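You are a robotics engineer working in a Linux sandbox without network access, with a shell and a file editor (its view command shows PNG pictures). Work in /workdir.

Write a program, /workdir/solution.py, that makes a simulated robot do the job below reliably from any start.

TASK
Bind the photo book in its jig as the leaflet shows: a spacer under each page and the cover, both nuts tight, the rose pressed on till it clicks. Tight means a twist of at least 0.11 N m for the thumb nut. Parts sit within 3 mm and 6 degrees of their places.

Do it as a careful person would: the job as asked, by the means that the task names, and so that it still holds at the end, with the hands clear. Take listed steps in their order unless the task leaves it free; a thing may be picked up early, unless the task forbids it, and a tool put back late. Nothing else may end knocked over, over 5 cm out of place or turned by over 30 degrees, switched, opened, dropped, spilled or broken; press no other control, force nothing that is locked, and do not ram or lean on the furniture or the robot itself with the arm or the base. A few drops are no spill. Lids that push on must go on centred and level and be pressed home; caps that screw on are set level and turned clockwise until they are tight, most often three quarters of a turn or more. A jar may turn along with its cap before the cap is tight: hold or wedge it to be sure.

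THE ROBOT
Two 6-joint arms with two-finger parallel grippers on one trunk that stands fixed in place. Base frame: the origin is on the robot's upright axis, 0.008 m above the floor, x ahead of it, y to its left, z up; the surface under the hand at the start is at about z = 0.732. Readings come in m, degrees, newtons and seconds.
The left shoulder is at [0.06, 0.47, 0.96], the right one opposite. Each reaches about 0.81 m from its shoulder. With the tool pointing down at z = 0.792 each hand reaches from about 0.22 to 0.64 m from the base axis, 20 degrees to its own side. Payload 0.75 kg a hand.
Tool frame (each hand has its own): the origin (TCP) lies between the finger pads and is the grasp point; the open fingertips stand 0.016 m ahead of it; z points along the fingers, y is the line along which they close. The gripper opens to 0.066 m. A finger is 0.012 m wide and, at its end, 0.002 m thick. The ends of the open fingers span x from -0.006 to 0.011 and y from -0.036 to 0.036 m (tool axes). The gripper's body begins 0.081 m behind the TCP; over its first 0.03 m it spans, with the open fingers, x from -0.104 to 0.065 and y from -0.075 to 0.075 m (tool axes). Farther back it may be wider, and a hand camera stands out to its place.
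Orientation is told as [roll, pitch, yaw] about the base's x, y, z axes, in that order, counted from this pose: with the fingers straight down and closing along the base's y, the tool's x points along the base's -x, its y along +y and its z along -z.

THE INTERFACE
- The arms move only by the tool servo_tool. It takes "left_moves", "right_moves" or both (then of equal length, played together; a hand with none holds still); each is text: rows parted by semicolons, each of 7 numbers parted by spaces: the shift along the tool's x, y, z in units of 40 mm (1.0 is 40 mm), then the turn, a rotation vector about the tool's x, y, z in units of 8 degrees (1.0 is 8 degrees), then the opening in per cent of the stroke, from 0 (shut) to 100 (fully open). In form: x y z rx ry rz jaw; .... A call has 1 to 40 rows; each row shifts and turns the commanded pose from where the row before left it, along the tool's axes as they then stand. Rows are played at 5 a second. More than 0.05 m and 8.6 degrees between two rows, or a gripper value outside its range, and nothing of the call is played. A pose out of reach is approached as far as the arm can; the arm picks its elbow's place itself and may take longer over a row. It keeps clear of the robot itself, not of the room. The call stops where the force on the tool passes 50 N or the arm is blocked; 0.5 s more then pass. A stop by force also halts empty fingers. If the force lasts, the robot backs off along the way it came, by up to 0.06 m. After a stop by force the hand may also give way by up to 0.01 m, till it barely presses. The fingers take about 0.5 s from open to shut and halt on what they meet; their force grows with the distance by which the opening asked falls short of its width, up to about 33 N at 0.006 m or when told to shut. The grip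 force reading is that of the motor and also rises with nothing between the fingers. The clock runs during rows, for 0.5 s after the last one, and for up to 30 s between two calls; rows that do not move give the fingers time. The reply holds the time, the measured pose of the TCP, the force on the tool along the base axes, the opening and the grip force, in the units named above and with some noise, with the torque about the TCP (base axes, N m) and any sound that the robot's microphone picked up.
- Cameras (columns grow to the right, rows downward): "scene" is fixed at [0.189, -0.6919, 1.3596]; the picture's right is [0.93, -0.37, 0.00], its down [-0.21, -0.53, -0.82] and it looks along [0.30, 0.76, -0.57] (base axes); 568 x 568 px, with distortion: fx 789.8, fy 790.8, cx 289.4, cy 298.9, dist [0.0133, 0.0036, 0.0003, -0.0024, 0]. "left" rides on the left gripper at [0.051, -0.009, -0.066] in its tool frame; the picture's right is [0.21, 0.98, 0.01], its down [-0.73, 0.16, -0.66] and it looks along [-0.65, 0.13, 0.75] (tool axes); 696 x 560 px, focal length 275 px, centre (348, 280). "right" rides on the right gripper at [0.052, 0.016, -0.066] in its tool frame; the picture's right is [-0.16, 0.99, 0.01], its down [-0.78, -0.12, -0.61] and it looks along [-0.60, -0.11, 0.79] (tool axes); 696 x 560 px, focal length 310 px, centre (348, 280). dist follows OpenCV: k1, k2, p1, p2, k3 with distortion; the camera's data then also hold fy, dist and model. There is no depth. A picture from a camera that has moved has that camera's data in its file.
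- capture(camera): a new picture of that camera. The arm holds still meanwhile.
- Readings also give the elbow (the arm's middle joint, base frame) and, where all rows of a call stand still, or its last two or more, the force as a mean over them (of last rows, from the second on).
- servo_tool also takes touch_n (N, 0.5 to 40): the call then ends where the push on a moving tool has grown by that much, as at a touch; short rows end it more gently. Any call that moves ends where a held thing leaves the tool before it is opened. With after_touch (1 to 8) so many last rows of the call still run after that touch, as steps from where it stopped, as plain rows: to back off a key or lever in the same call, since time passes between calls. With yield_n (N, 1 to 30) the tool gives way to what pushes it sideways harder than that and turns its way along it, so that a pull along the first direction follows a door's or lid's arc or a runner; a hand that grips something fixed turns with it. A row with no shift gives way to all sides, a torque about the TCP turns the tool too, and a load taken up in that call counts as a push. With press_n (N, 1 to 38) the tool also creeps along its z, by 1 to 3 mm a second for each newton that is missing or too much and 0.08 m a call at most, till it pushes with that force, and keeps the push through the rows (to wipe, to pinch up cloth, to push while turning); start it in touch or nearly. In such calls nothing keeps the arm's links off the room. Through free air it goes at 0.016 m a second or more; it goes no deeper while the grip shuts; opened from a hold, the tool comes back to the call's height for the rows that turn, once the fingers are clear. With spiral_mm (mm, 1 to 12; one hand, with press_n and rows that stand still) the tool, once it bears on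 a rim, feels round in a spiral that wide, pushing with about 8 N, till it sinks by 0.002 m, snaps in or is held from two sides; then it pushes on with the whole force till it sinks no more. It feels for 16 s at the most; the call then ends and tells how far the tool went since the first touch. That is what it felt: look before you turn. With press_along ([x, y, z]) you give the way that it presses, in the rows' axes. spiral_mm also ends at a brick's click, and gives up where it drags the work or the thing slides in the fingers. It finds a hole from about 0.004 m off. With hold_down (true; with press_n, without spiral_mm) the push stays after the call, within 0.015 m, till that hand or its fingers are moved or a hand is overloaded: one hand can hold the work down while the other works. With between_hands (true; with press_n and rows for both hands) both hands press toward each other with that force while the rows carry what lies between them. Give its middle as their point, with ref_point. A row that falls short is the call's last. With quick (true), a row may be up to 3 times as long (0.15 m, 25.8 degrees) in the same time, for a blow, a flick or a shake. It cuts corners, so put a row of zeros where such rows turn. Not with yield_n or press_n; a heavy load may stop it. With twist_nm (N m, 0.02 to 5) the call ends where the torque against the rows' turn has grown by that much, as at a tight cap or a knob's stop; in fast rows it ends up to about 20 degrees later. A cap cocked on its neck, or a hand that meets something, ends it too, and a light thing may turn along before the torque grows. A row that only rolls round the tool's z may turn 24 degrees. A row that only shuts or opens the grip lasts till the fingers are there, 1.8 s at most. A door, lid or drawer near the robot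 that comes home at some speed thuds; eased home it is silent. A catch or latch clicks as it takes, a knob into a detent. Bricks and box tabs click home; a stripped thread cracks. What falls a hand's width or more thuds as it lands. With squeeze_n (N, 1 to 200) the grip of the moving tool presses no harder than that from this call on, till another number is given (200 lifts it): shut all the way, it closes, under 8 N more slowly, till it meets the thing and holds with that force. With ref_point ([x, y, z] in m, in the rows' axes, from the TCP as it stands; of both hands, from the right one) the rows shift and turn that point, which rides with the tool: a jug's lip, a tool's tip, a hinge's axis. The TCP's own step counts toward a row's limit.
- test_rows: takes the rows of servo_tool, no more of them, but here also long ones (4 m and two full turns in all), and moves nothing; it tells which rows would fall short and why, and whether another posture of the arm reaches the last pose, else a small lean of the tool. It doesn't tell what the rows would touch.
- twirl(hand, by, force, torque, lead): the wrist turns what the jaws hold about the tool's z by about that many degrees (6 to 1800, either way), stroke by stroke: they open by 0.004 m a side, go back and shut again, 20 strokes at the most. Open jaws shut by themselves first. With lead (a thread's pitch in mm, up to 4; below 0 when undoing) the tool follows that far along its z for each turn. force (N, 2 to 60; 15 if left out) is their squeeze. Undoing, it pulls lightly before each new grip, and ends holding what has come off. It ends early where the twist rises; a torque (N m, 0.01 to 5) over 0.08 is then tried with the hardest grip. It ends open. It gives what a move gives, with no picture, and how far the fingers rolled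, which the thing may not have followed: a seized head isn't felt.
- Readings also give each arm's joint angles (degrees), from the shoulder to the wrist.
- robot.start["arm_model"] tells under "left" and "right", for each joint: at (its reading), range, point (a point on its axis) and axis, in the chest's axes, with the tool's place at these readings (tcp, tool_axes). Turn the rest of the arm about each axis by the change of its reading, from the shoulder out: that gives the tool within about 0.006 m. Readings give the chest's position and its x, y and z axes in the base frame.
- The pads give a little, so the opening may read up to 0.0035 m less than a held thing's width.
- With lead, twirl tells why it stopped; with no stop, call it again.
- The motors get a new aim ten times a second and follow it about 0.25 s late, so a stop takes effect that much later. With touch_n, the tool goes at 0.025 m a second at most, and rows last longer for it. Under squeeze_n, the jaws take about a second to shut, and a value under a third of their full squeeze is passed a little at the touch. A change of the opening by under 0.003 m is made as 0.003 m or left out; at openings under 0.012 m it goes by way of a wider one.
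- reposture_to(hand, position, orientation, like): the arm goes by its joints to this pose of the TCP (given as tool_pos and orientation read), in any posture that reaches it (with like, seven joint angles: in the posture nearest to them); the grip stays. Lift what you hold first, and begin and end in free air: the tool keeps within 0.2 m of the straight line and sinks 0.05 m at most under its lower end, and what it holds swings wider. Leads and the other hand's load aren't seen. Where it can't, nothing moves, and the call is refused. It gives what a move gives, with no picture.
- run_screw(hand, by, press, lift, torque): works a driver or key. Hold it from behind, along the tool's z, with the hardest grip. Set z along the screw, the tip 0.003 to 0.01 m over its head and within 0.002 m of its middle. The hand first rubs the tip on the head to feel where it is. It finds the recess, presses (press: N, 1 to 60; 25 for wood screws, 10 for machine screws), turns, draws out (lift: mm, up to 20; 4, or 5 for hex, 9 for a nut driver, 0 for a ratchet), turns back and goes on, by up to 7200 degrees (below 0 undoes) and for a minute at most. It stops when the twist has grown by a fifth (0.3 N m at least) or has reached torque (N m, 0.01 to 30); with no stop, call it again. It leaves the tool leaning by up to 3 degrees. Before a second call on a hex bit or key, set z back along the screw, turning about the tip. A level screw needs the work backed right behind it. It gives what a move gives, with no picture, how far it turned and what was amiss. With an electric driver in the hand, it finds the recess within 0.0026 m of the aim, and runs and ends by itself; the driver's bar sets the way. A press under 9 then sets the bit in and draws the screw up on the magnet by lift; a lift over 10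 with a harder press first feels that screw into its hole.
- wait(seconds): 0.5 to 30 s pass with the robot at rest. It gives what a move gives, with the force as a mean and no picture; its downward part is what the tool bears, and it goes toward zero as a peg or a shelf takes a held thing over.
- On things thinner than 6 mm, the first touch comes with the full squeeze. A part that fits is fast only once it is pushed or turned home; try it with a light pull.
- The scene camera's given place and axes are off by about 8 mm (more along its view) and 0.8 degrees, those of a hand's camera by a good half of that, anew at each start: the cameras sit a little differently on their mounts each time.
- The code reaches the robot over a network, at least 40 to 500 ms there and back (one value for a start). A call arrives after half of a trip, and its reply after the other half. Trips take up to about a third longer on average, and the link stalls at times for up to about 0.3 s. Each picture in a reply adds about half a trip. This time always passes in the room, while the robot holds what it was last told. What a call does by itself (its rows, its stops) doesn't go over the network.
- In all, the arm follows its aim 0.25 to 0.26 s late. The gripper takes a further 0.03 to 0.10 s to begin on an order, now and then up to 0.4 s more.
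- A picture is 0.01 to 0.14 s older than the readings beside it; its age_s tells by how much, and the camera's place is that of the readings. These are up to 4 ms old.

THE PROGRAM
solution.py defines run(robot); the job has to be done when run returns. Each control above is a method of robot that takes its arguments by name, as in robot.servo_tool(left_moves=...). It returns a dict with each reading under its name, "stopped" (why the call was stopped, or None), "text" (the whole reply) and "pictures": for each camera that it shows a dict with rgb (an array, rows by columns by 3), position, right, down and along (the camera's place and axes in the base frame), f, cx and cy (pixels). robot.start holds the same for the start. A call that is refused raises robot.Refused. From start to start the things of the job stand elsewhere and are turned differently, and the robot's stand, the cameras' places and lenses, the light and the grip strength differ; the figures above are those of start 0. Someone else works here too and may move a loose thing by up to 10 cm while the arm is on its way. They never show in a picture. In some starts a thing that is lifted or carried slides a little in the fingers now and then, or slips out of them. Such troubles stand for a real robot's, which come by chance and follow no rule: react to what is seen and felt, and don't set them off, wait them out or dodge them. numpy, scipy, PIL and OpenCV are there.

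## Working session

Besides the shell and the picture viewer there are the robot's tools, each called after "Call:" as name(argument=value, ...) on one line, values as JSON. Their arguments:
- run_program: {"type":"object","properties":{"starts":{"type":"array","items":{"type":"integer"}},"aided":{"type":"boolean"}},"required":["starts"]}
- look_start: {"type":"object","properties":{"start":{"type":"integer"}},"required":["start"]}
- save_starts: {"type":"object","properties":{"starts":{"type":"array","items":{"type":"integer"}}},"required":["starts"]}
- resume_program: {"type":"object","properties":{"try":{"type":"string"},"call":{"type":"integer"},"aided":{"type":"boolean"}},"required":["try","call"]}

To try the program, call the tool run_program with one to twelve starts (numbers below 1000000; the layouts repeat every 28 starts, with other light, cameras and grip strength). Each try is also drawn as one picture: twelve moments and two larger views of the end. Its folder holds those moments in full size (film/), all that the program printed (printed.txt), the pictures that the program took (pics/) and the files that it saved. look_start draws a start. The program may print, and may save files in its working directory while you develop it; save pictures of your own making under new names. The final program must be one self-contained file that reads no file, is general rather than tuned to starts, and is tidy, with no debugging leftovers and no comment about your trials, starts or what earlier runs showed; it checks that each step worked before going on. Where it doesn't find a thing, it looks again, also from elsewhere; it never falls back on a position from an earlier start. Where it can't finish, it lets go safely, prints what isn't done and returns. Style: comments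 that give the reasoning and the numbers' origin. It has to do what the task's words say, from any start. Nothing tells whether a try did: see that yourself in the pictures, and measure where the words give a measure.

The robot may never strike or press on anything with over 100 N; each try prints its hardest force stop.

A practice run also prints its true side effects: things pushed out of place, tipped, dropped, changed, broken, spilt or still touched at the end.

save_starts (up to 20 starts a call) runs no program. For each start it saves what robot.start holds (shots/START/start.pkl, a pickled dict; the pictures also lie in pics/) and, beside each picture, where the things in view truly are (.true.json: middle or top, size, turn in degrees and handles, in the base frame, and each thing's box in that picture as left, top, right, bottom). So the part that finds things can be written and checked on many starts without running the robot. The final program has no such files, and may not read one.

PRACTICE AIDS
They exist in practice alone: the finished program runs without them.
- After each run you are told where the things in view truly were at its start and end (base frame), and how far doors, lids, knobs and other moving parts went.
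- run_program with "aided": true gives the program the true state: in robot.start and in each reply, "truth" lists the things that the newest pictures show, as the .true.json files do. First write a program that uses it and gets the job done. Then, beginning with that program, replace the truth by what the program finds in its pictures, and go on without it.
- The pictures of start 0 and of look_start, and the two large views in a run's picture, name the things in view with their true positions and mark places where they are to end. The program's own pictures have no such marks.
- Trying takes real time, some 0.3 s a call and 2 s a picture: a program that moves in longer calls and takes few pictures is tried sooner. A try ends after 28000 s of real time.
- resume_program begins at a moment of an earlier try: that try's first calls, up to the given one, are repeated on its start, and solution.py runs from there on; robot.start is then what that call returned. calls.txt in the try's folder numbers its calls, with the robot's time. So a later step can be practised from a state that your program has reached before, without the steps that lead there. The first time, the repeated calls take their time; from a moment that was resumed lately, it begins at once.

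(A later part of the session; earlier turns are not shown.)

```bash
cd /workdir && ls && wc -l src/*.py && cat src/a_kin.py src/d_arm.py
```

```text
__pycache__
an12.py
build.sh
cal
cal18.py
cal5.pkl
dev.py
e3.py
e4.py
e5.py
e6.py
e7.py
e8.py
e9.py
exp2.py
exp2r.py
fake.py
fing.py
fitk.py
h.py
hy.py
hy2.py
hy3.py
hy4.py
jigpx.py
kf.py
kf2.py
kin.py
lag.py
log.pkl
meas.py
mkstate.py
mont.py
o1
o2
pics
replay.py
runs
sfm.py
shots
simarm.py
sm.py
solution.py
src
st7.py
start0
state2.pkl
stiff.py
t.py
t2.py
t3.py
t4.py
tr.py
v
  178 src/a_kin.py
  168 src/b_view.py
  126 src/c_fit.py
  231 src/d_arm.py
   37 src/e_survey.py
   39 src/f_parts.py
  134 src/g_seek.py
  195 src/h_plan.py
  179 src/i_hand.py
   92 src/k_job.py
 1379 total
"""Binds the photo book: five spacers, four pages, the cover, two nuts and the rose.

The holes are only about a millimetre wider than the posts, while the arms' readings are
off by millimetres and degrees. So the program first looks round with both hand cameras and
works out, from the pictures alone, the joints' zero errors and the cameras' true mounts.
From then on every part is measured by fitting its edges to close pictures: on its rest, in
the fingers, and again on the book.

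Lengths are in metres and angles in radians unless a name or a comment says otherwise.
A pose is a 4 x 4 matrix.
"""
import cv2
import numpy as np
from scipy import fft, ndimage, sparse
from scipy.spatial import ConvexHull
from scipy.spatial.transform import Rotation

MM = 0.001
DEG = np.pi / 180
UP = np.array([0.0, 0.0, 1.0])


class Trouble(Exception):
    """A step did not work; the caller looks again and tries anew."""


# ------------------------------------------------------------------------------- poses

def rot(vector):
    return cv2.Rodrigues(np.asarray(vector, float))[0]


def rx(a):
    return rot([a, 0, 0])


def ry(a):
    return rot([0, a, 0])


def rz(a):
    return rot([0, 0, a])


def turn_of(R):
    return Rotation.from_matrix(R).as_rotvec()


def pose(p=(0, 0, 0), R=np.eye(3)):
    T = np.eye(4)
    T[:3, :3], T[:3, 3] = R, p
    return T


def inv(T):
    return pose(-T[:3, 3] @ T[:3, :3], T[:3, :3].T)


def put(T, points):
    """Points of T's own frame, told in the frame that T is told in."""
    return np.asarray(points) @ T[:3, :3].T + T[:3, 3]


def nudged(T, step):
    """T shifted by step[:3] and turned about its own origin by step[3:6]."""
    return pose(T[:3, 3] + step[:3], rot(step[3:6]) @ T[:3, :3])


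def gap(A, B):
    """The step that takes pose A to pose B."""
    return np.r_[B[:3, 3] - A[:3, 3], turn_of(B[:3, :3] @ A[:3, :3].T)]


def raised(T, height):
    return pose(UP * height) @ T


def heading(T):
    return np.arctan2(T[1, 0], T[0, 0])


def lean(T):
    return np.arccos(np.clip(T[2, 2], -1, 1))


def levelled(T):
    return pose(T[:3, 3], rz(heading(T)))


def wrap(angle):
    return (angle + np.pi) % (2 * np.pi) - np.pi


def norm(v):
    return np.linalg.norm(v, axis=-1)


# -------------------------------------------------------------------------- kinematics

class Chain:
    """One arm: waist, shoulder, elbow and a wrist whose three axes meet in a point."""

    KINK = np.arctan2(0.06, 0.30)       # the upper arm's bend, as arm_model's points show it
    FLANGE = ry(90 * DEG)

    def __init__(self, start, side):
        model = start["arm_model"][side]
        chest = pose(start["chest position"], np.array(start["chest axes"]).T)
        points = put(chest, model["point"])
        self.first = chest @ pose(model["tcp"], rot(turn_of(np.array(model["tool_axes"]).T)))
        self.shoulder = points[1]
        self.upper = norm(points[3] - points[1])
        self.fore = norm(points[5] - points[3])
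        self.hand = norm(self.first[:3, 3] - points[5])
        self.given_mount = inv(self.first) @ given_pose(start["pictures"][side])
        # Six joint zero errors, the camera mount's error, the sag of shoulder, elbow and
        # wrist under the arm's own weight, and a shift of the whole arm.
        self.errors = np.zeros(18)

    def links(self, q):
        """A point on each joint's axis, the axes, and the tool's pose."""
        waist = rz(q[0])
        elbow = self.shoulder + (waist @ ry(q[1] + self.KINK))[:, 2] * self.upper
        fore = waist @ ry(q[1] + q[2] - 90 * DEG) @ rx(q[3])
        wrist = elbow + fore[:, 0] * self.fore
        R = fore @ ry(q[4]) @ rx(q[5]) @ self.FLANGE
        points = np.array([self.shoulder, self.shoulder, elbow, wrist, wrist, wrist])
        axes = np.array([UP, waist[:, 1], waist[:, 1], fore[:, 0], fore[:, 1], R[:, 2]])
        return points, axes, pose(wrist + R[:, 2] * self.hand, R)

    def forward(self, q):
        return self.links(q)[2]

    def jacobian(self, q):
        points, axes, T = self.links(q)
        return np.c_[np.cross(axes, T[:3, 3] - points), axes].T

    def backward(self, T):
        """Joint angles (elbow up, wrist bent down) for a tool pose, or for an array of them.

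        A pose beyond reach gives a stretched elbow, which is outside the ranges in use.
        """
        w = T[..., :3, 3] - T[..., :3, 2] * self.hand - self.shoulder
        c = np.clip((norm(w) ** 2 - self.upper ** 2 - self.fore ** 2) / (2 * self.upper * self.fore), -1, 1)
        bend = np.arccos(c)
        q0 = np.arctan2(w[..., 1], w[..., 0])
        q1 = (np.arctan2(norm(w[..., :2]), w[..., 2]) - self.KINK
              - np.arctan2(self.fore * np.sin(bend), self.upper + self.fore * c))
        q2 = bend + self.KINK
        fore = Rotation.from_euler("ZY", np.stack([q0, q1 + q2 - 90 * DEG], -1).reshape(-1, 2))
        M = fore.inv().as_matrix().reshape(w.shape + (3,)) @ T[..., :3, :3] @ self.FLANGE.T
        return np.stack([q0, q1, q2, np.arctan2(M[..., 1, 0], -M[..., 2, 0]),
                         np.arccos(np.clip(M[..., 0, 0], -1, 1)), np.arctan2(M[..., 0, 1], M[..., 0, 2])], -1)

    def misreading(self, q, errors):
        """True joint angles less those read: zero errors, and sag by the hand's lever."""
        points, axes, T = self.links(q)
        arm = T[:3, 3] - T[:3, 2] * self.hand / 2 - points
        lever = arm[:, 0] * axes[:, 1] - arm[:, 1] * axes[:, 0]
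        return errors[:6] + lever * errors[[12, 12, 13, 14, 14, 14]]

    def tool(self, q, errors=None):
        """Where the tool truly is when the joints read q."""
        errors = self.errors if errors is None else errors
        return pose(errors[15:]) @ self.forward(q + self.misreading(q, errors))

    def mount(self, errors=None):
        return nudged(self.given_mount, (self.errors if errors is None else errors)[6:12])

    def camera(self, q, errors=None):
        return self.tool(q, errors) @ self.mount(errors)

    def reading(self, T, like=None):
        """What the joints read when the tool truly is at T. Many poses share the sag of posture like."""
        q = self.backward(pose(-self.errors[15:]) @ T)
        return q - self.misreading(q - self.errors[:6] if like is None else like, self.errors)


# ------------------------------------------------------------------------------ motion

DOWN = np.diag([-1.0, 1.0, -1.0])       # the tool's axes at roll = pitch = yaw = 0
STROKE = 66 * MM
ROUNDING = np.array([0.03 * MM] * 3 + [0.03 * DEG] * 3)     # readings come in 0.1 mm and 0.1 degrees
# Joint ranges, a little inside arm_model's, and clear of the stretched elbow and wrist.
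LOWEST = np.array([-150, -40, 24, -150, 12, -172]) * DEG
HIGHEST = np.array([150, 69, 150, 150, 122, 172]) * DEG

# The gripper's outermost points in the tool's frame: motor housing, rail and camera.
BODY = np.array([[x, y * s, z] for s in (1, -1) for x, y, z in (
    (-98, 21, -95), (-108, 21, -120), (-65, 21, -90), (-35, 75, -75), (20, 75, -75), (70, 28, -66))]) * MM
TIPS = np.array([[-1.7, 0, 16.2], [8.1, 0, 16.2]]) * MM     # the corners of a fingertip
BEAM_FRONT, BEAM_TOP = 0.18, 0.89       # the beam under the shoulders, as test_rows shows it


def tool_axes(yaw, tilt):
    """Fingers down, then leant about the line they close along; tilt > 0 raises the camera."""
    return rz(yaw) @ DOWN @ ry(tilt)


def room(q):
    """How far a posture is from the nearest end of a joint's range; below 0 it is past it."""
    return np.minimum(q - LOWEST, HIGHEST - q).min(-1)


class Slack:
    """Kalman filter for the play between each joint's aim and its reading.

    Friction holds a soft joint still until its aim is some way off: (aim - reading) lies in
    a band, and at the band's edge while the joint turns. At the shoulder that band is worth
    2 cm of height. A motor's torque tells where in the band its joint stands. The state is
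    the bands' middles, their half widths, the chance error of the pose last commanded, and
    the places in the bands where the torques read zero, six numbers each.
    """

    # Figures of this type of arm, from sweeping each joint to and fro.
    SCATTER = np.array([0.44 * MM] * 3 + [0.18 * DEG] * 3)          # its repeatability
    HALF = np.array([0.16, 0.88, 0.38, 0.14, 0.2, 0.14]) * DEG
    SOFT = np.array([0, 0.27, 0.35, 1.2, 0.64, 0]) * DEG            # per N m
    TORQUE_DOUBT = np.array([9, 0.1, 0.06, 0.02, 0.045, 9]) * DEG   # waist and roll drown in noise

    def __init__(self):
        self.x = np.r_[np.zeros(6), self.HALF, np.zeros(12)]
        self.P = np.diag(np.r_[1.5 * self.HALF, 0.2 * self.HALF, self.SCATTER, 0.3 * self.HALF] ** 2)

    def age(self, travel, kept):
        """The bands drift as the posture changes (rad); a move keeps a share of the chance error."""
        keep = np.r_[np.ones(12), kept, np.ones(6)]
        drift = np.r_[self.HALF * [0.1, 0.3, 0.3, 0.3, 0.5, 0.3], self.HALF * 0.05, np.zeros(6), self.HALF * 0.05]
        fresh = travel * drift ** 2 + (1 - keep ** 2) * np.tile(self.SCATTER, 4) ** 2
        self.x *= keep
        self.P = self.P * np.outer(keep, keep) + np.diag(fresh)

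    def learn(self, lag, ways, torques, to_joints):
        """ways is 1 or -1 for each joint that was last dragged forward or back, else 0."""
        one, none = np.eye(6), np.zeros((6, 6))
        rounding = (to_joints * ROUNDING) @ (to_joints * ROUNDING).T
        self.weigh(np.c_[one, none, to_joints, one], lag - self.SOFT * torques, rounding + np.diag(self.TORQUE_DOUBT ** 2))
        place = (lag - self.x[:6] - to_joints @ self.x[12:18]) / self.x[6:12]
        ways = np.where(abs(place) > 1, np.sign(place), ways)
        used = (ways * place > 0.6) | ((ways != 0) & (self.SOFT == 0))
        doubt = rounding + np.diag((0.3 * np.minimum(self.HALF, 0.3 * DEG)) ** 2)
        self.weigh(np.c_[one, np.diag(ways), to_joints, none][used], lag[used], doubt[used][:, used])
        self.x[6:12] = np.maximum(self.x[6:12], 0.4 * self.HALF)

    def weigh(self, H, measured, doubt):
        S = H @ self.P @ H.T + doubt
        gain = np.linalg.solve(S, H @ self.P).T
        self.x += gain @ (measured - H @ self.x)
        self.P -= gain @ S @ gain.T


class Arm:
    """Moves one arm so that its readings, not its commands, arrive where they should."""

    def __init__(self, robot, side):
        self.robot, self.side = robot, side
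        self.sign = 1 if side == "left" else -1
        self.chain = Chain(robot.start, side)
        self.slack, self.dice = Slack(), np.random.default_rng(0)
        self.read(robot.start)
        self.command, self.jaw = self.chain.forward(self.q), self.opening
        self.leaflet = np.array([-1, 0, 0, 1.0])        # its plane, once that has been seen

    def read(self, reply):
        axes = Rotation.from_euler("xyz", reply[self.side + "_orientation"], degrees=True).as_matrix()
        self.q = self.chain.backward(pose(reply[self.side + "_tool_pos"], axes @ DOWN))
        self.opening = reply[self.side + "_opening"]
        self.reply = reply

    @property
    def T(self):
        return self.chain.tool(self.q)

    @property
    def aim(self):
        return self.chain.backward(self.command)

    def torques(self):
        """The motors' torques. The torque reading shows the wrist's; the force then gives the rest."""
        J = self.chain.jacobian(self.q)
        force, wrist = -np.array(self.reply[self.side + "_contact_force"]), -J[3:, 3:].T @ self.reply[self.side + "_torque"]
        return J.T @ np.r_[force, np.linalg.solve(J[3:, 3:].T, wrist - J[:3, 3:].T @ force)]

    def play(self, poses, **options):
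        """Sends commanded poses as rows, which the robot takes to 0.1 mm and 0.01 degrees."""
        rows = []
        for T in poses:
            step = gap(self.command, T)
            for left in range(1 + int(max(norm(step[:3]) / (44 * MM), norm(step[3:]) / (8 * DEG))), 0, -1):
                move = inv(self.command) @ T
                shift = np.round(move[:3, 3] / left / MM, 1)
                turn = np.round(turn_of(move[:3, :3]) / left / DEG, 2)
                self.command = self.command @ pose(shift * MM, rot(turn * DEG))
                numbers = [*shift / 40, *turn / 8, np.clip(100 * self.jaw / STROKE, 0, 100)]
                rows.append(" ".join(f"{n:.5f}" for n in numbers))
        for first in range(0, len(rows), 40):
            moves = {self.side + "_moves": ";".join(rows[first:first + 40])}
            self.read(self.robot.servo_tool(**moves, **options))
            if self.reply["stopped"] or "out of reach" in self.reply["text"]:
                self.command = self.chain.forward(self.q)       # the robot starts anew from here
                raise Trouble(f"the {self.side} arm stopped short: {self.reply['stopped'] or 'out of reach'}")

    def follow(self, path, learn=True, **options):
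        """Leads the readings along a path of postures, each aim ahead by its joint's play."""
        # Every row scatters anew, which shakes a slow joint ahead by about that scatter.
        to_joints = np.linalg.inv(self.chain.jacobian(path[-1]))
        shaken = np.minimum(norm(to_joints * Slack.SCATTER), 0.6 * self.slack.x[6:12])
        middle, half = self.slack.x[:6], self.slack.x[6:12] - shaken
        first, last, lag, ways, poses = self.q, self.q, self.aim - self.q, np.zeros(6), []
        for q in path:
            turning = abs(q - last) > 0.05 * DEG
            ways = np.where(turning, np.sign(q - last), ways)
            lag = np.where(turning, middle + ways * half, lag)
            last = np.where(turning, q, last)
            poses.append(self.chain.forward(q + lag))
        self.slack.age(norm((last - first)[:3]) + norm((last - first)[3:]) / 4, np.zeros(6))
        self.play(poses + poses[-1:], **options)
        if learn:
            self.slack.learn(self.aim - self.q, ways * (Slack.SOFT > 0), self.torques(), to_joints)

    def posture(self, T):
        q = self.chain.reading(T)
        if room(q) < -1 * DEG:
            raise Trouble(f"a pose is out of the {self.side} arm's reach")
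        return q

    def travel(self, T):
        """Goes a long way to a true pose, turning about the vertical so that a held part stays level."""
        here, q = self.T, self.posture(T)
        R = T[:3, :3] @ here[:3, :3].T
        unwound = (q - self.q) @ [1, 0, 0, -0.5, 0, -1]     # the way round that the wrist's range allows
        yaw = unwound + wrap(np.arctan2(R[1, 0] - R[0, 1], R[0, 0] + R[1, 1]) - unwound)
        step = np.r_[T[:3, 3] - here[:3, 3], turn_of(rz(-yaw) @ R)]
        home = ([0.25, 0.35 * self.sign, 0] - (here[:3, 3] + T[:3, 3]) / 2) * [1, 1, 0]
        # The way bows toward the arm's own corner until it is in reach and clear of the walls.
        for bow in np.arange(0, 1.05, 0.1):
            rows = max((norm(step[:3]) + 2 * bow * norm(home)) / (25 * MM), np.max(abs(q - self.q)) / (5 * DEG))
            poses = [nudged(nudged(here, s * step), np.r_[bow * np.sin(np.pi * s) * home, UP * s * yaw]) for s in eased(rows)]
            path = np.array([self.chain.reading(P) for P in poses])
            margins = [(room(path) / DEG, 0), (self.from_walls(np.array(poses)) / (4 * MM), 6)]
            if all(m.min() > min(m[0], m[-1], enough) - 0.5 for m, enough in margins):
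                break
        self.follow(path)

    def from_walls(self, T):
        """How far the gripper is from the leaflet and from the robot's own beam, for one pose or many."""
        points = np.r_[BODY, TIPS] @ T[..., :3, :3].swapaxes(-1, -2) + T[..., None, :3, 3]
        beam = np.maximum(points[..., 0] - BEAM_FRONT, points[..., 2] - BEAM_TOP)
        return np.minimum(beam, points @ self.leaflet[:3] + self.leaflet[3]).min(-1)

    def glide(self, T, learn=True):
        """Goes straight to a true pose, to a millimetre or two."""
        here, step = self.T, gap(self.T, T)
        shares = eased(max(norm(step[:3]) / (8 * MM), norm(step[3:]) / (4 * DEG)))
        self.follow([self.posture(nudged(here, s * step)) for s in shares], learn)

    def nudge(self, T, learn=True):
        """One small correction toward a true pose.

        It only shifts the command, since a turn would add its own scatter. Shifts are tried
        on many likely versions of the joints' play, and the one that does best is sent.
        """
        J = self.chain.jacobian(self.q)
        to_joints, wanted = np.linalg.inv(J), gap(self.T, T)
        self.slack.age(0.01, np.repeat([0.45, 0.995], 3))
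        x = self.dice.multivariate_normal(np.zeros(24), self.slack.P, 40, check_valid="ignore")
        x = self.slack.x + np.r_[x, -x]
        pull = self.aim - self.q - x[:, :6] - x[:, 12:18] @ to_joints.T
        weights = np.array([1, 1, 0.4, 15 * MM, 15 * MM, 35 * MM])     # a turn counts by its lever
        best = self.dice.normal(size=(20, 3)) * [4 * MM, 4 * MM, 10 * MM] + wanted[:3]
        for _ in range(6):
            shifts = self.dice.multivariate_normal(best.mean(0), 2 * np.cov(best.T), 250, check_valid="ignore")
            drive = pull + (shifts @ to_joints[:, :3].T)[:, None]
            moved = drive - np.clip(drive, -x[:, 6:12], x[:, 6:12])
            best = shifts[np.argsort(np.sum(((moved @ J.T - wanted) * weights) ** 2, (1, 2)))[:20]]
        before = self.q
        self.play([nudged(self.command, np.r_[best[0], 0, 0, 0])] * 2)
        if learn:
            dragged = abs(self.q - before) > 0.02 * DEG + 4.5 * norm(to_joints * ROUNDING)
            self.slack.learn(self.aim - self.q, np.sign(self.q - before) * dragged, self.torques(), to_joints)

    def home_in(self, T, within, points=((0, 0, 0),), tries=12, height=1.5 * MM):
        """Nudges until these points of the tool's frame are that near their places, seen from above."""
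        for count in range(tries + 1):
            miss = put(self.T, points) - put(T, points)
            if norm(miss[:, :2]).max() < within and abs(miss[:, 2].mean()) < height:
                log('      home',count,gap(T,self.T)/U) #DBG
                return True
            if count % 4 == 1 and norm(gap(self.T, T)[3:]) > 0.9 * DEG:
                self.glide(T)
            elif count < tries:
                self.nudge(T)
        log('      nohome',gap(T,self.T)/U) #DBG
        return False

    def set_jaw(self, width, **options):
        self.jaw = min(width, STROKE)
        self.play([self.command], **options)

    def look(self):
        picture = self.robot.capture(camera=self.side)["pictures"][self.side]
        return View(self.chain, picture, self.opening)


def eased(rows):
    """Shares of a move, from above 0 to 1, that begin and end slowly so that nothing swings over."""
    return (1 - np.cos(np.linspace(0, np.pi, 6 + int(rows))[1:])) / 2
```

```bash
cd /workdir && cat src/i_hand.py src/k_job.py h.py e8.py
```

```text
# ---------------------------------------------------------------------------- handling

CARRY = 60 * MM                         # above the table; the posts end 47 mm above it


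class Hand:
    """What one arm does with the parts: each step is watched by its own camera."""

    def __init__(self, arm, bench):
        self.arm, self.bench = arm, bench
        self.part = self.hold = None    # what it holds, and that part's pose in the tool's frame

    def size(self, table, part=None):
        return table[(part or self.part).kind] * self.bench.mm

    def aloft(self, T):
        """T at the height where the fingertips and what they hold clear everything."""
        low = put(T, TIPS)
        if self.part:
            low = np.r_[low, put(T @ self.hold, SHAPES[self.part.kind].rows[:, :3] * self.bench.mm)]
        return raised(T, self.bench.table + CARRY - low[:, 2].min())

    def rise(self):
        here = self.arm.T
        if self.aloft(here)[2, 3] > here[2, 3] + 4 * MM:
            self.arm.glide(self.aloft(here))

    def holding(self):
        """The opening reads up to 3.5 mm less than a held part's width; a skewed grip is wider."""
        return self.part is not None and self.arm.jaw == 0 and abs(self.arm.opening - self.size(WIDTH)) < 6 * MM

    def see_hold(self):
        """Measures how the part sits in the fingers, since it may slide at any time."""
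        view = self.arm.look()
        if not self.holding():
            raise Trouble("the part is not in the fingers")
        kind = self.part.kind
        fit = refit([view], kind, view.tool @ self.hold, self.bench.scale, [2, 1.5, 1.5, 1.5, 3, 1.5])
        log('    hold',gap(view.tool@self.hold,fit.T)/U,'q%.2f'%fit.quality,'op%.1f'%(self.arm.opening/MM));snap(view,'hold',[(SHAPES[kind],fit.T)],self.bench.scale) #DBG
        if not convinces(fit, kind, 0.1):
            raise Trouble("the part cannot be made out in the fingers")
        self.hold, self.part.T = inv(view.tool) @ fit.T, fit.T
        view.hide(put(fit.T, SHAPES[kind].rows[:, :3] * self.bench.mm))
        return view

    def see_part(self, part):
        """Measures a loose part from close by, and its neighbours as well."""
        view, bench = self.arm.look(), self.bench
        for other in [p for p in bench.loose if norm(p.T[:3, 3] - part.T[:3, 3]) < 0.05]:
            fit = refit([view], other.kind, other.T, bench.scale, [2, 2, 1, 1, 1, 1.5])
            log('    see',other.name,other is part,gap(other.T,fit.T)/U,'q%.2f'%fit.quality) #DBG
            if other is part: snap(view,'see',[(SHAPES[part.kind],fit.T)],bench.scale) #DBG
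            if convinces(fit, other.kind):
                other.T = bench.stood(other.kind, fit.T)
            elif other is part:
                part.lost = True
                raise Trouble("the part is no longer where it was")

    def pick(self, part, grip):
        arm, bench = self.arm, self.bench
        width = self.size(WIDTH, part)
        arm.jaw = min(width + 30 * MM, STROKE)
        arm.travel(self.aloft(part.T @ grip))
        self.see_part(part)
        spare = bench.clearance(part, part.T @ grip) * MM
        if spare < 1.5 * MM:
            raise Trouble("there is no room for the fingers")
        play = np.clip(spare / 2, 1.6 * MM, 4 * MM)      # between each pad and the part
        arm.jaw = width + 2 * play
        arm.glide(raised(part.T @ grip, self.size(THICKNESS, part) + 12 * MM))
        self.see_part(part)
        arm.home_in(raised(part.T @ grip, put(grip, TIPS)[:, 2].min() * -1 + 3 * MM), play / 3, TIPS)
        if not arm.home_in(part.T @ grip, 2.5 * MM, TIPS, 5, 0.7 * MM):
            if arm.T[2, 3] - (part.T @ grip)[2, 3] > 1.5 * MM:
                raise Trouble("the fingers did not get down beside the part")
        self.part, self.hold, self.origin = part, inv(arm.T) @ part.T, part.T
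        arm.set_jaw(0, squeeze_n=200)
        self.hold[1, 3] = inv(grip)[1, 3]               # the fingers centre it
        log('    shut',state(arm)) #DBG
        if not self.holding():
            raise Trouble("the fingers did not close on the part")
        self.rise()
        self.see_hold()

    def lower(self, T):
        """Lowers the held part to T in short steps, and gives up where something holds it up.

        Before that it is eased to and fro: the first spacer's end can catch on the jig's corner.
        """
        arm, tool = self.arm, T @ inv(self.hold)
        easing = [0, 0, 1.5 * MM, -1.5 * MM, 0]
        while easing and (left := arm.T[2, 3] - tool[2, 3]) > 0.9 * MM:
            arm.nudge(nudged(tool, np.r_[T[:2, 0] * easing[0], max(left - 8 * MM, 0), 0, 0, 0]), learn=False)
            if left<9*MM or len(easing)<5: log('      lower',gap(tool,arm.T)/U) #DBG
            if arm.T[2, 3] - tool[2, 3] > left - 1.5 * MM:
                easing.pop(0)

    def let_go(self):
        """Opens only a little at first: a page's frame is 7 mm from the spacer."""
        arm = self.arm
        arm.set_jaw(arm.opening + 5.5 * MM)
        self.part.T, self.part = arm.T @ self.hold, None
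        self.rise()
        arm.set_jaw(STROKE)

    def put_down(self, T):
        arm, part = self.arm, self.part
        arm.travel(self.aloft(T @ inv(self.hold)))
        self.see_hold()
        arm.glide(raised(T @ inv(self.hold), 10 * MM))
        self.lower(T)
        self.let_go()
        self.see_part(part)

    def see_book(self, view):
        """The book lies loose in its jig, so the posts are measured before each part goes on."""
        bench = self.bench
        board = [p for p in bench.bound if p.kind in ("back", "page", "cover")][-1]
        for other in bench.bound[bench.bound.index(board) + 1:]:
            view.hide(put(other.T, SHAPES[other.kind].rows[:, :3] * bench.mm))
        level = [0.4 * MM, 0.1 * DEG, 0.1 * DEG]
        rough = Fit([view], SHAPES[board.kind], board.T, bench.scale, [2 * MM, 2 * MM, *level, DEG, 1e-4], (2.5, 1.5, 1, 0.7))
        # A board has 0.4 mm of play on the posts.
        bare = Shape([], [(x, y, r, max(low, bench.height), top, 0) for x, y, r, low, top, _ in POSTS])
        fine = Fit([view], bare, rough.T @ inv(board.T) @ bench.book, bench.scale,
                   [0.3 * MM, 0.3 * MM, 0.1 * MM, *level[1:], 0.4 * DEG, 1e-4], (1, 0.7))
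        log('    book',gap(board.T,rough.T)/U,'q%.2f'%rough.quality,(gap(bench.book,fine.T)/U)[[0,1,5]],'q%.2f'%fine.quality,'%.2f'%fine.seen);snap(view,'book',[(SHAPES[board.kind],rough.T),(bare,fine.T)],bench.scale) #DBG
        if rough.quality < 0.5:
            raise Trouble("the book cannot be made out")
        bench.shift_book(levelled(fine.T))

    def thread(self, place):
        """Sets a flat part's holes over the posts and lowers it to its place (nominal mm in the book)."""
        arm, bench = self.arm, self.bench
        kind = self.part.kind
        holes = np.array([[HOLE_X * s, HOLE_Y - place[1], 0] for s in SIDES]) * bench.mm

        def tool(height):
            return raised(bench.at(*place[:2], POST_TOP + THICKNESS[kind]), height) @ inv(self.hold)

        arm.travel(self.aloft(tool(0)))
        for attempt in range(9):
            if attempt % 3 == 2:
                # The misses may have shifted the book. From in front, the part does not hide it.
                grip = inv(self.hold)
                aside = [-np.sign(grip[0, 0]) * 30 * MM - grip[0, 3], -WIDTH[kind] * MM - 12 * MM, 0]
                arm.travel(self.aloft(nudged(tool(0), np.r_[bench.book[:3, :3] @ aside, 0, 0, 0])))
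                self.see_book(self.see_hold())
                arm.travel(self.aloft(tool(0)))
            arm.glide(tool(7 * MM))
            self.see_hold()
            arm.home_in(tool(2.5 * MM), 0.6 * MM, put(self.hold, holes))
            # The posts' tips are tapered over 3 mm. Past that, the part is either on or held up.
            for depth in (2.5, 5.5, 7, 7):
                if arm.T[2, 3] > tool(-4.5 * MM)[2, 3]:
                    arm.nudge(tool(-depth * MM), learn=False)
                    log('      in',depth,gap(tool(0),arm.T)/U) #DBG
                if arm.T[2, 3] > tool((4 - depth) * MM)[2, 3]:
                    break
            self.see_hold()
            if put(arm.T @ self.hold, holes)[:, 2].max() < (tool(-3.8 * MM) @ self.hold)[2, 3]:
                self.lower(bench.at(*place))
                self.let_go()
                return
            log('    MISSED') #DBG
            arm.glide(tool(12 * MM))
        raise Trouble("the holes did not find the posts")

    def look_over_posts(self, tool):
        """A picture from straight above the posts, with the hand turned as it is to work there."""
        bench = self.bench
        self.arm.jaw = STROKE
        across = bench.book[:3, 1] @ (bench.at(0, HOLE_Y, 0) - tool)[:3, 3]
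        poses = [raised(self.aloft(tool), 15 * MM) for _ in range(2)]
        poses[0][:3, 3] += across * bench.book[:3, 1]
        self.arm.travel(max(poses, key=lambda T: min(room(self.arm.chain.reading(T)), DEG)))
        return self.arm.look()


# --------------------------------------------------------------------------------- job

class Job:
    """Takes the steps in order, and after any trouble looks how things stand and tries again."""

    def __init__(self, arms, bench):
        self.arms, self.bench = arms, bench
        self.hands = {arm: Hand(arm, bench) for arm in arms}
        self.dice = np.random.default_rng(0)

    def use(self, arm):
        for other in self.arms:
            if other is not arm:
                park(other)
        return self.hands[arm]

    def look_round(self, spot):
        """Close pictures of a spot from several sides, by the nearer arm."""
        arm = min(self.arms, key=lambda a: norm(a.chain.shoulder - spot))
        self.use(arm)
        arm.jaw = STROKE
        views = []
        for dx, dy, yaw in ((-0.05, 0, -20), (0, 0.05, -90), (0.03, -0.02, -130), (-0.02, -0.05, -70)):
            x, y = spot[:2] + [dx, dy * arm.sign] + self.dice.normal(size=2) * 0.01
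            views.append(look_at(arm, x, y, yaw, 25, 0.17, self.bench.book[0, 3] + 0.07))
        return views

    def search(self, name):
        """Looks where the part or its like were last seen, and failing that over the whole bench."""
        bench, kind = self.bench, kind_of(name)
        for part in [p for p in bench.loose if p.name == name and p.lost]:
            bench.loose.remove(part)
            bench.update(self.look_round(part.T[:3, 3]), kind)
        if not any(p.name == name for p in bench.loose):
            bench.update(survey(self.arms), kind)

    def seated(self, hand, name, place):
        """Whether a picture shows the part in its place. The task allows 3 mm and 6 degrees."""
        kind, goal = kind_of(name), self.bench.at(*place)
        view = hand.arm.look()
        fit = refit([view], kind, goal, self.bench.scale, [1, 1, 2, 1.5, 1.5, 1])
        log('    seated',gap(goal,fit.T)/U,'q%.2f'%fit.quality);snap(view,'seated',[(SHAPES[kind],fit.T)],self.bench.scale) #DBG
        return convinces(fit, kind, 0.1) and norm(gap(goal, fit.T)[:3]) < 2.5 * MM and lean(fit.T) < 5 * DEG

    def mount(self, name, place):
        bench = self.bench
        for _ in range(8):
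            try:
                self.search(name)
                moves = [Move(bench, self.arms, p, bench.at(*place), self.dice) for p in bench.loose if p.name == name]
                move = min(moves, key=lambda m: m.cost, default=None)
                if move is None or move.cost >= NEVER:
                    raise Trouble("no way")
                log(name,move.arm.side,'cost %.1f'%move.cost,'STOP'*move.stop,move.part.T[:3,3]/MM,'tilt %.0f'%(180-lean(move.grip)/DEG),'u %.0f'%(move.grip[0,3]/MM),'t',move.arm.reply['t']) #DBG
                hand = self.use(move.arm)
                if not move.stop:
                    hand.see_book(hand.look_over_posts(move.to @ move.twin @ move.grip))
                move.part.mishaps += 1
                hand.pick(move.part, move.grip)
                hand.hold, hand.origin = hand.hold @ inv(move.twin), hand.origin @ inv(move.twin)
                if move.stop:
                    hand.put_down(move.to)
                    move.part.mishaps = 0
                    continue
                hand.thread(place)
                move.part.lost = True
                if not self.seated(hand, name, place):
                    raise Trouble("the part does not sit in its place")
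                bench.loose.remove(move.part)
                bench.bound.append(Part(name, bench.at(*place)))
                hand.see_book(hand.arm.look()) #DBG
                return True
            except Trouble as trouble:
                print(f"{name}: {trouble}")
                log('  TROUBLE',trouble) #DBG
                self.recover()
        return False

    def recover(self):
        for hand in self.hands.values():
            part = hand.part
            try:
                hand.rise()
                if hand.holding():
                    hand.put_down(hand.origin)
            except Trouble as trouble:
                print(trouble)
            if hand.part:
                hand.let_go()
                part.lost = True



import pickle
np.set_printoptions(suppress=True,linewidth=200,precision=2)
U=np.array([MM]*3+[DEG]*3)
LOG=open('log.txt','w')
def log(*a): print('%3d'%NSNAP[0],*a,file=LOG,flush=True)
NSNAP=[0]
def snap(v,name,things=(),scale=1):
    im=cv2.resize(v.rgb[...,::-1],None,fx=1.5,fy=1.5,interpolation=cv2.INTER_CUBIC)
    for sh,T in things:
        r=sh.edges(put(inv(T),v.T[:3,3])/MM/scale);px=v.pixels(put(T,r[:,:3]*MM*scale))
        for x in (px[v.sees(px)]+.5)*1.5-.5: cv2.circle(im,tuple((x*8).round().astype(int).tolist()),7,(0,255,0),-1,cv2.LINE_AA,3)
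    cv2.putText(im,f'{NSNAP[0]} {name}',(5,25),0,.9,(0,0,255),2)
    cv2.imwrite(f's{NSNAP[0]:03d}.jpg',im);pickle.dump((dict(v.__dict__,chain=v.chain.__dict__,field=None),name,[T for _,T in things],scale),open(f's{NSNAP[0]:03d}.pkl','wb'));log('        #',NSNAP[0]) if 0 else 0;NSNAP[0]+=1
def setup(robot):
    arms=[Arm(robot,'right'),Arm(robot,'left')]
    K=pickle.load(open('/workdir/cal/keys.pkl','rb'));i=min(K,key=lambda i:norm(K[i]-np.r_[robot.start['left_tool_pos'],robot.start['right_tool_pos']]));log('start',i)
    B=Bench.__new__(Bench);B.__dict__.update(pickle.load(open(f'/workdir/cal/bench{i}.pkl','rb')))
    B.loose=[Part(*p) for p in B.loose];B.bound=[Part(*p) for p in B.bound]
    for a,e in zip(arms,B.errors): a.chain.errors=e
    for a in arms[::-1]:
        park(a)
        for y,t in((40,10),(-40,20),(0,0)): a.travel(pose([.33+y/1000,a.sign*.3,.95+t/500],tool_axes(y*DEG,t*DEG)))
        park(a)
    return arms,B
def save(job,name):
    B=job.bench;log('SAVED',name,'t',max(a.reply['t'] for a in job.arms))
    pickle.dump((dict(B.__dict__,loose=[(p.name,p.T) for p in B.loose],bound=[(p.name,p.T) for p in B.bound]),[(dict(a.__dict__,robot=None,chain=None,slack=None,reply={k:v for k,v in a.reply.items() if k!='pictures'}),a.chain.__dict__,a.slack.__dict__) for a in job.arms]),open(name+'.pkl','wb'))
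def restore(robot,path):
    b,A=pickle.load(open(path,'rb'));B=Bench.__new__(Bench);B.__dict__.update(b);B.loose=[Part(*p) for p in B.loose];B.bound=[Part(*p) for p in B.bound];arms=[]
    for d,c,s in A:
        a=Arm.__new__(Arm);a.__dict__.update(d);a.robot=robot;a.chain=Chain.__new__(Chain);a.chain.__dict__.update(c);a.slack=Slack();a.slack.__dict__.update(s);arms.append(a)
    return Job(arms,B)
def state(a): r=a.reply;return 'op %.1f gf %.1f F %s M %s'%(a.opening/MM,r[a.side+'_grip_force'],r[a.side+'_contact_force'],r[a.side+'_torque'])
TRACE=[]
_play=Arm.play
def play(self,poses,**k):
    try: _play(self,poses,**k)
    finally:
        TRACE.append(dict(side=self.side,cmd=self.command.copy(),aim=self.aim,q=self.q.copy(),n=len(poses),x=self.slack.x.copy(),reply={a:b for a,b in self.reply.items() if a not in('pictures','truth')}))
        if len(TRACE)%50==0: dump()
def dump(): pickle.dump(TRACE,open('trace.pkl','wb'))
Arm.play=play
def run(robot):
    arms,B=setup(robot);job=Job(arms,B)
    for n,name in enumerate(['spacer','pink','spacer','blue','spacer','yellow','spacer','green','spacer','cover']):
        k=kind_of(name)
        if not job.mount(name,(0,HOLE_Y*(k=='spacer'),B.height+THICKNESS[k])): print('gave up at',n);break
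    else: print('stack done')
    save(job,'stack');dump()
```

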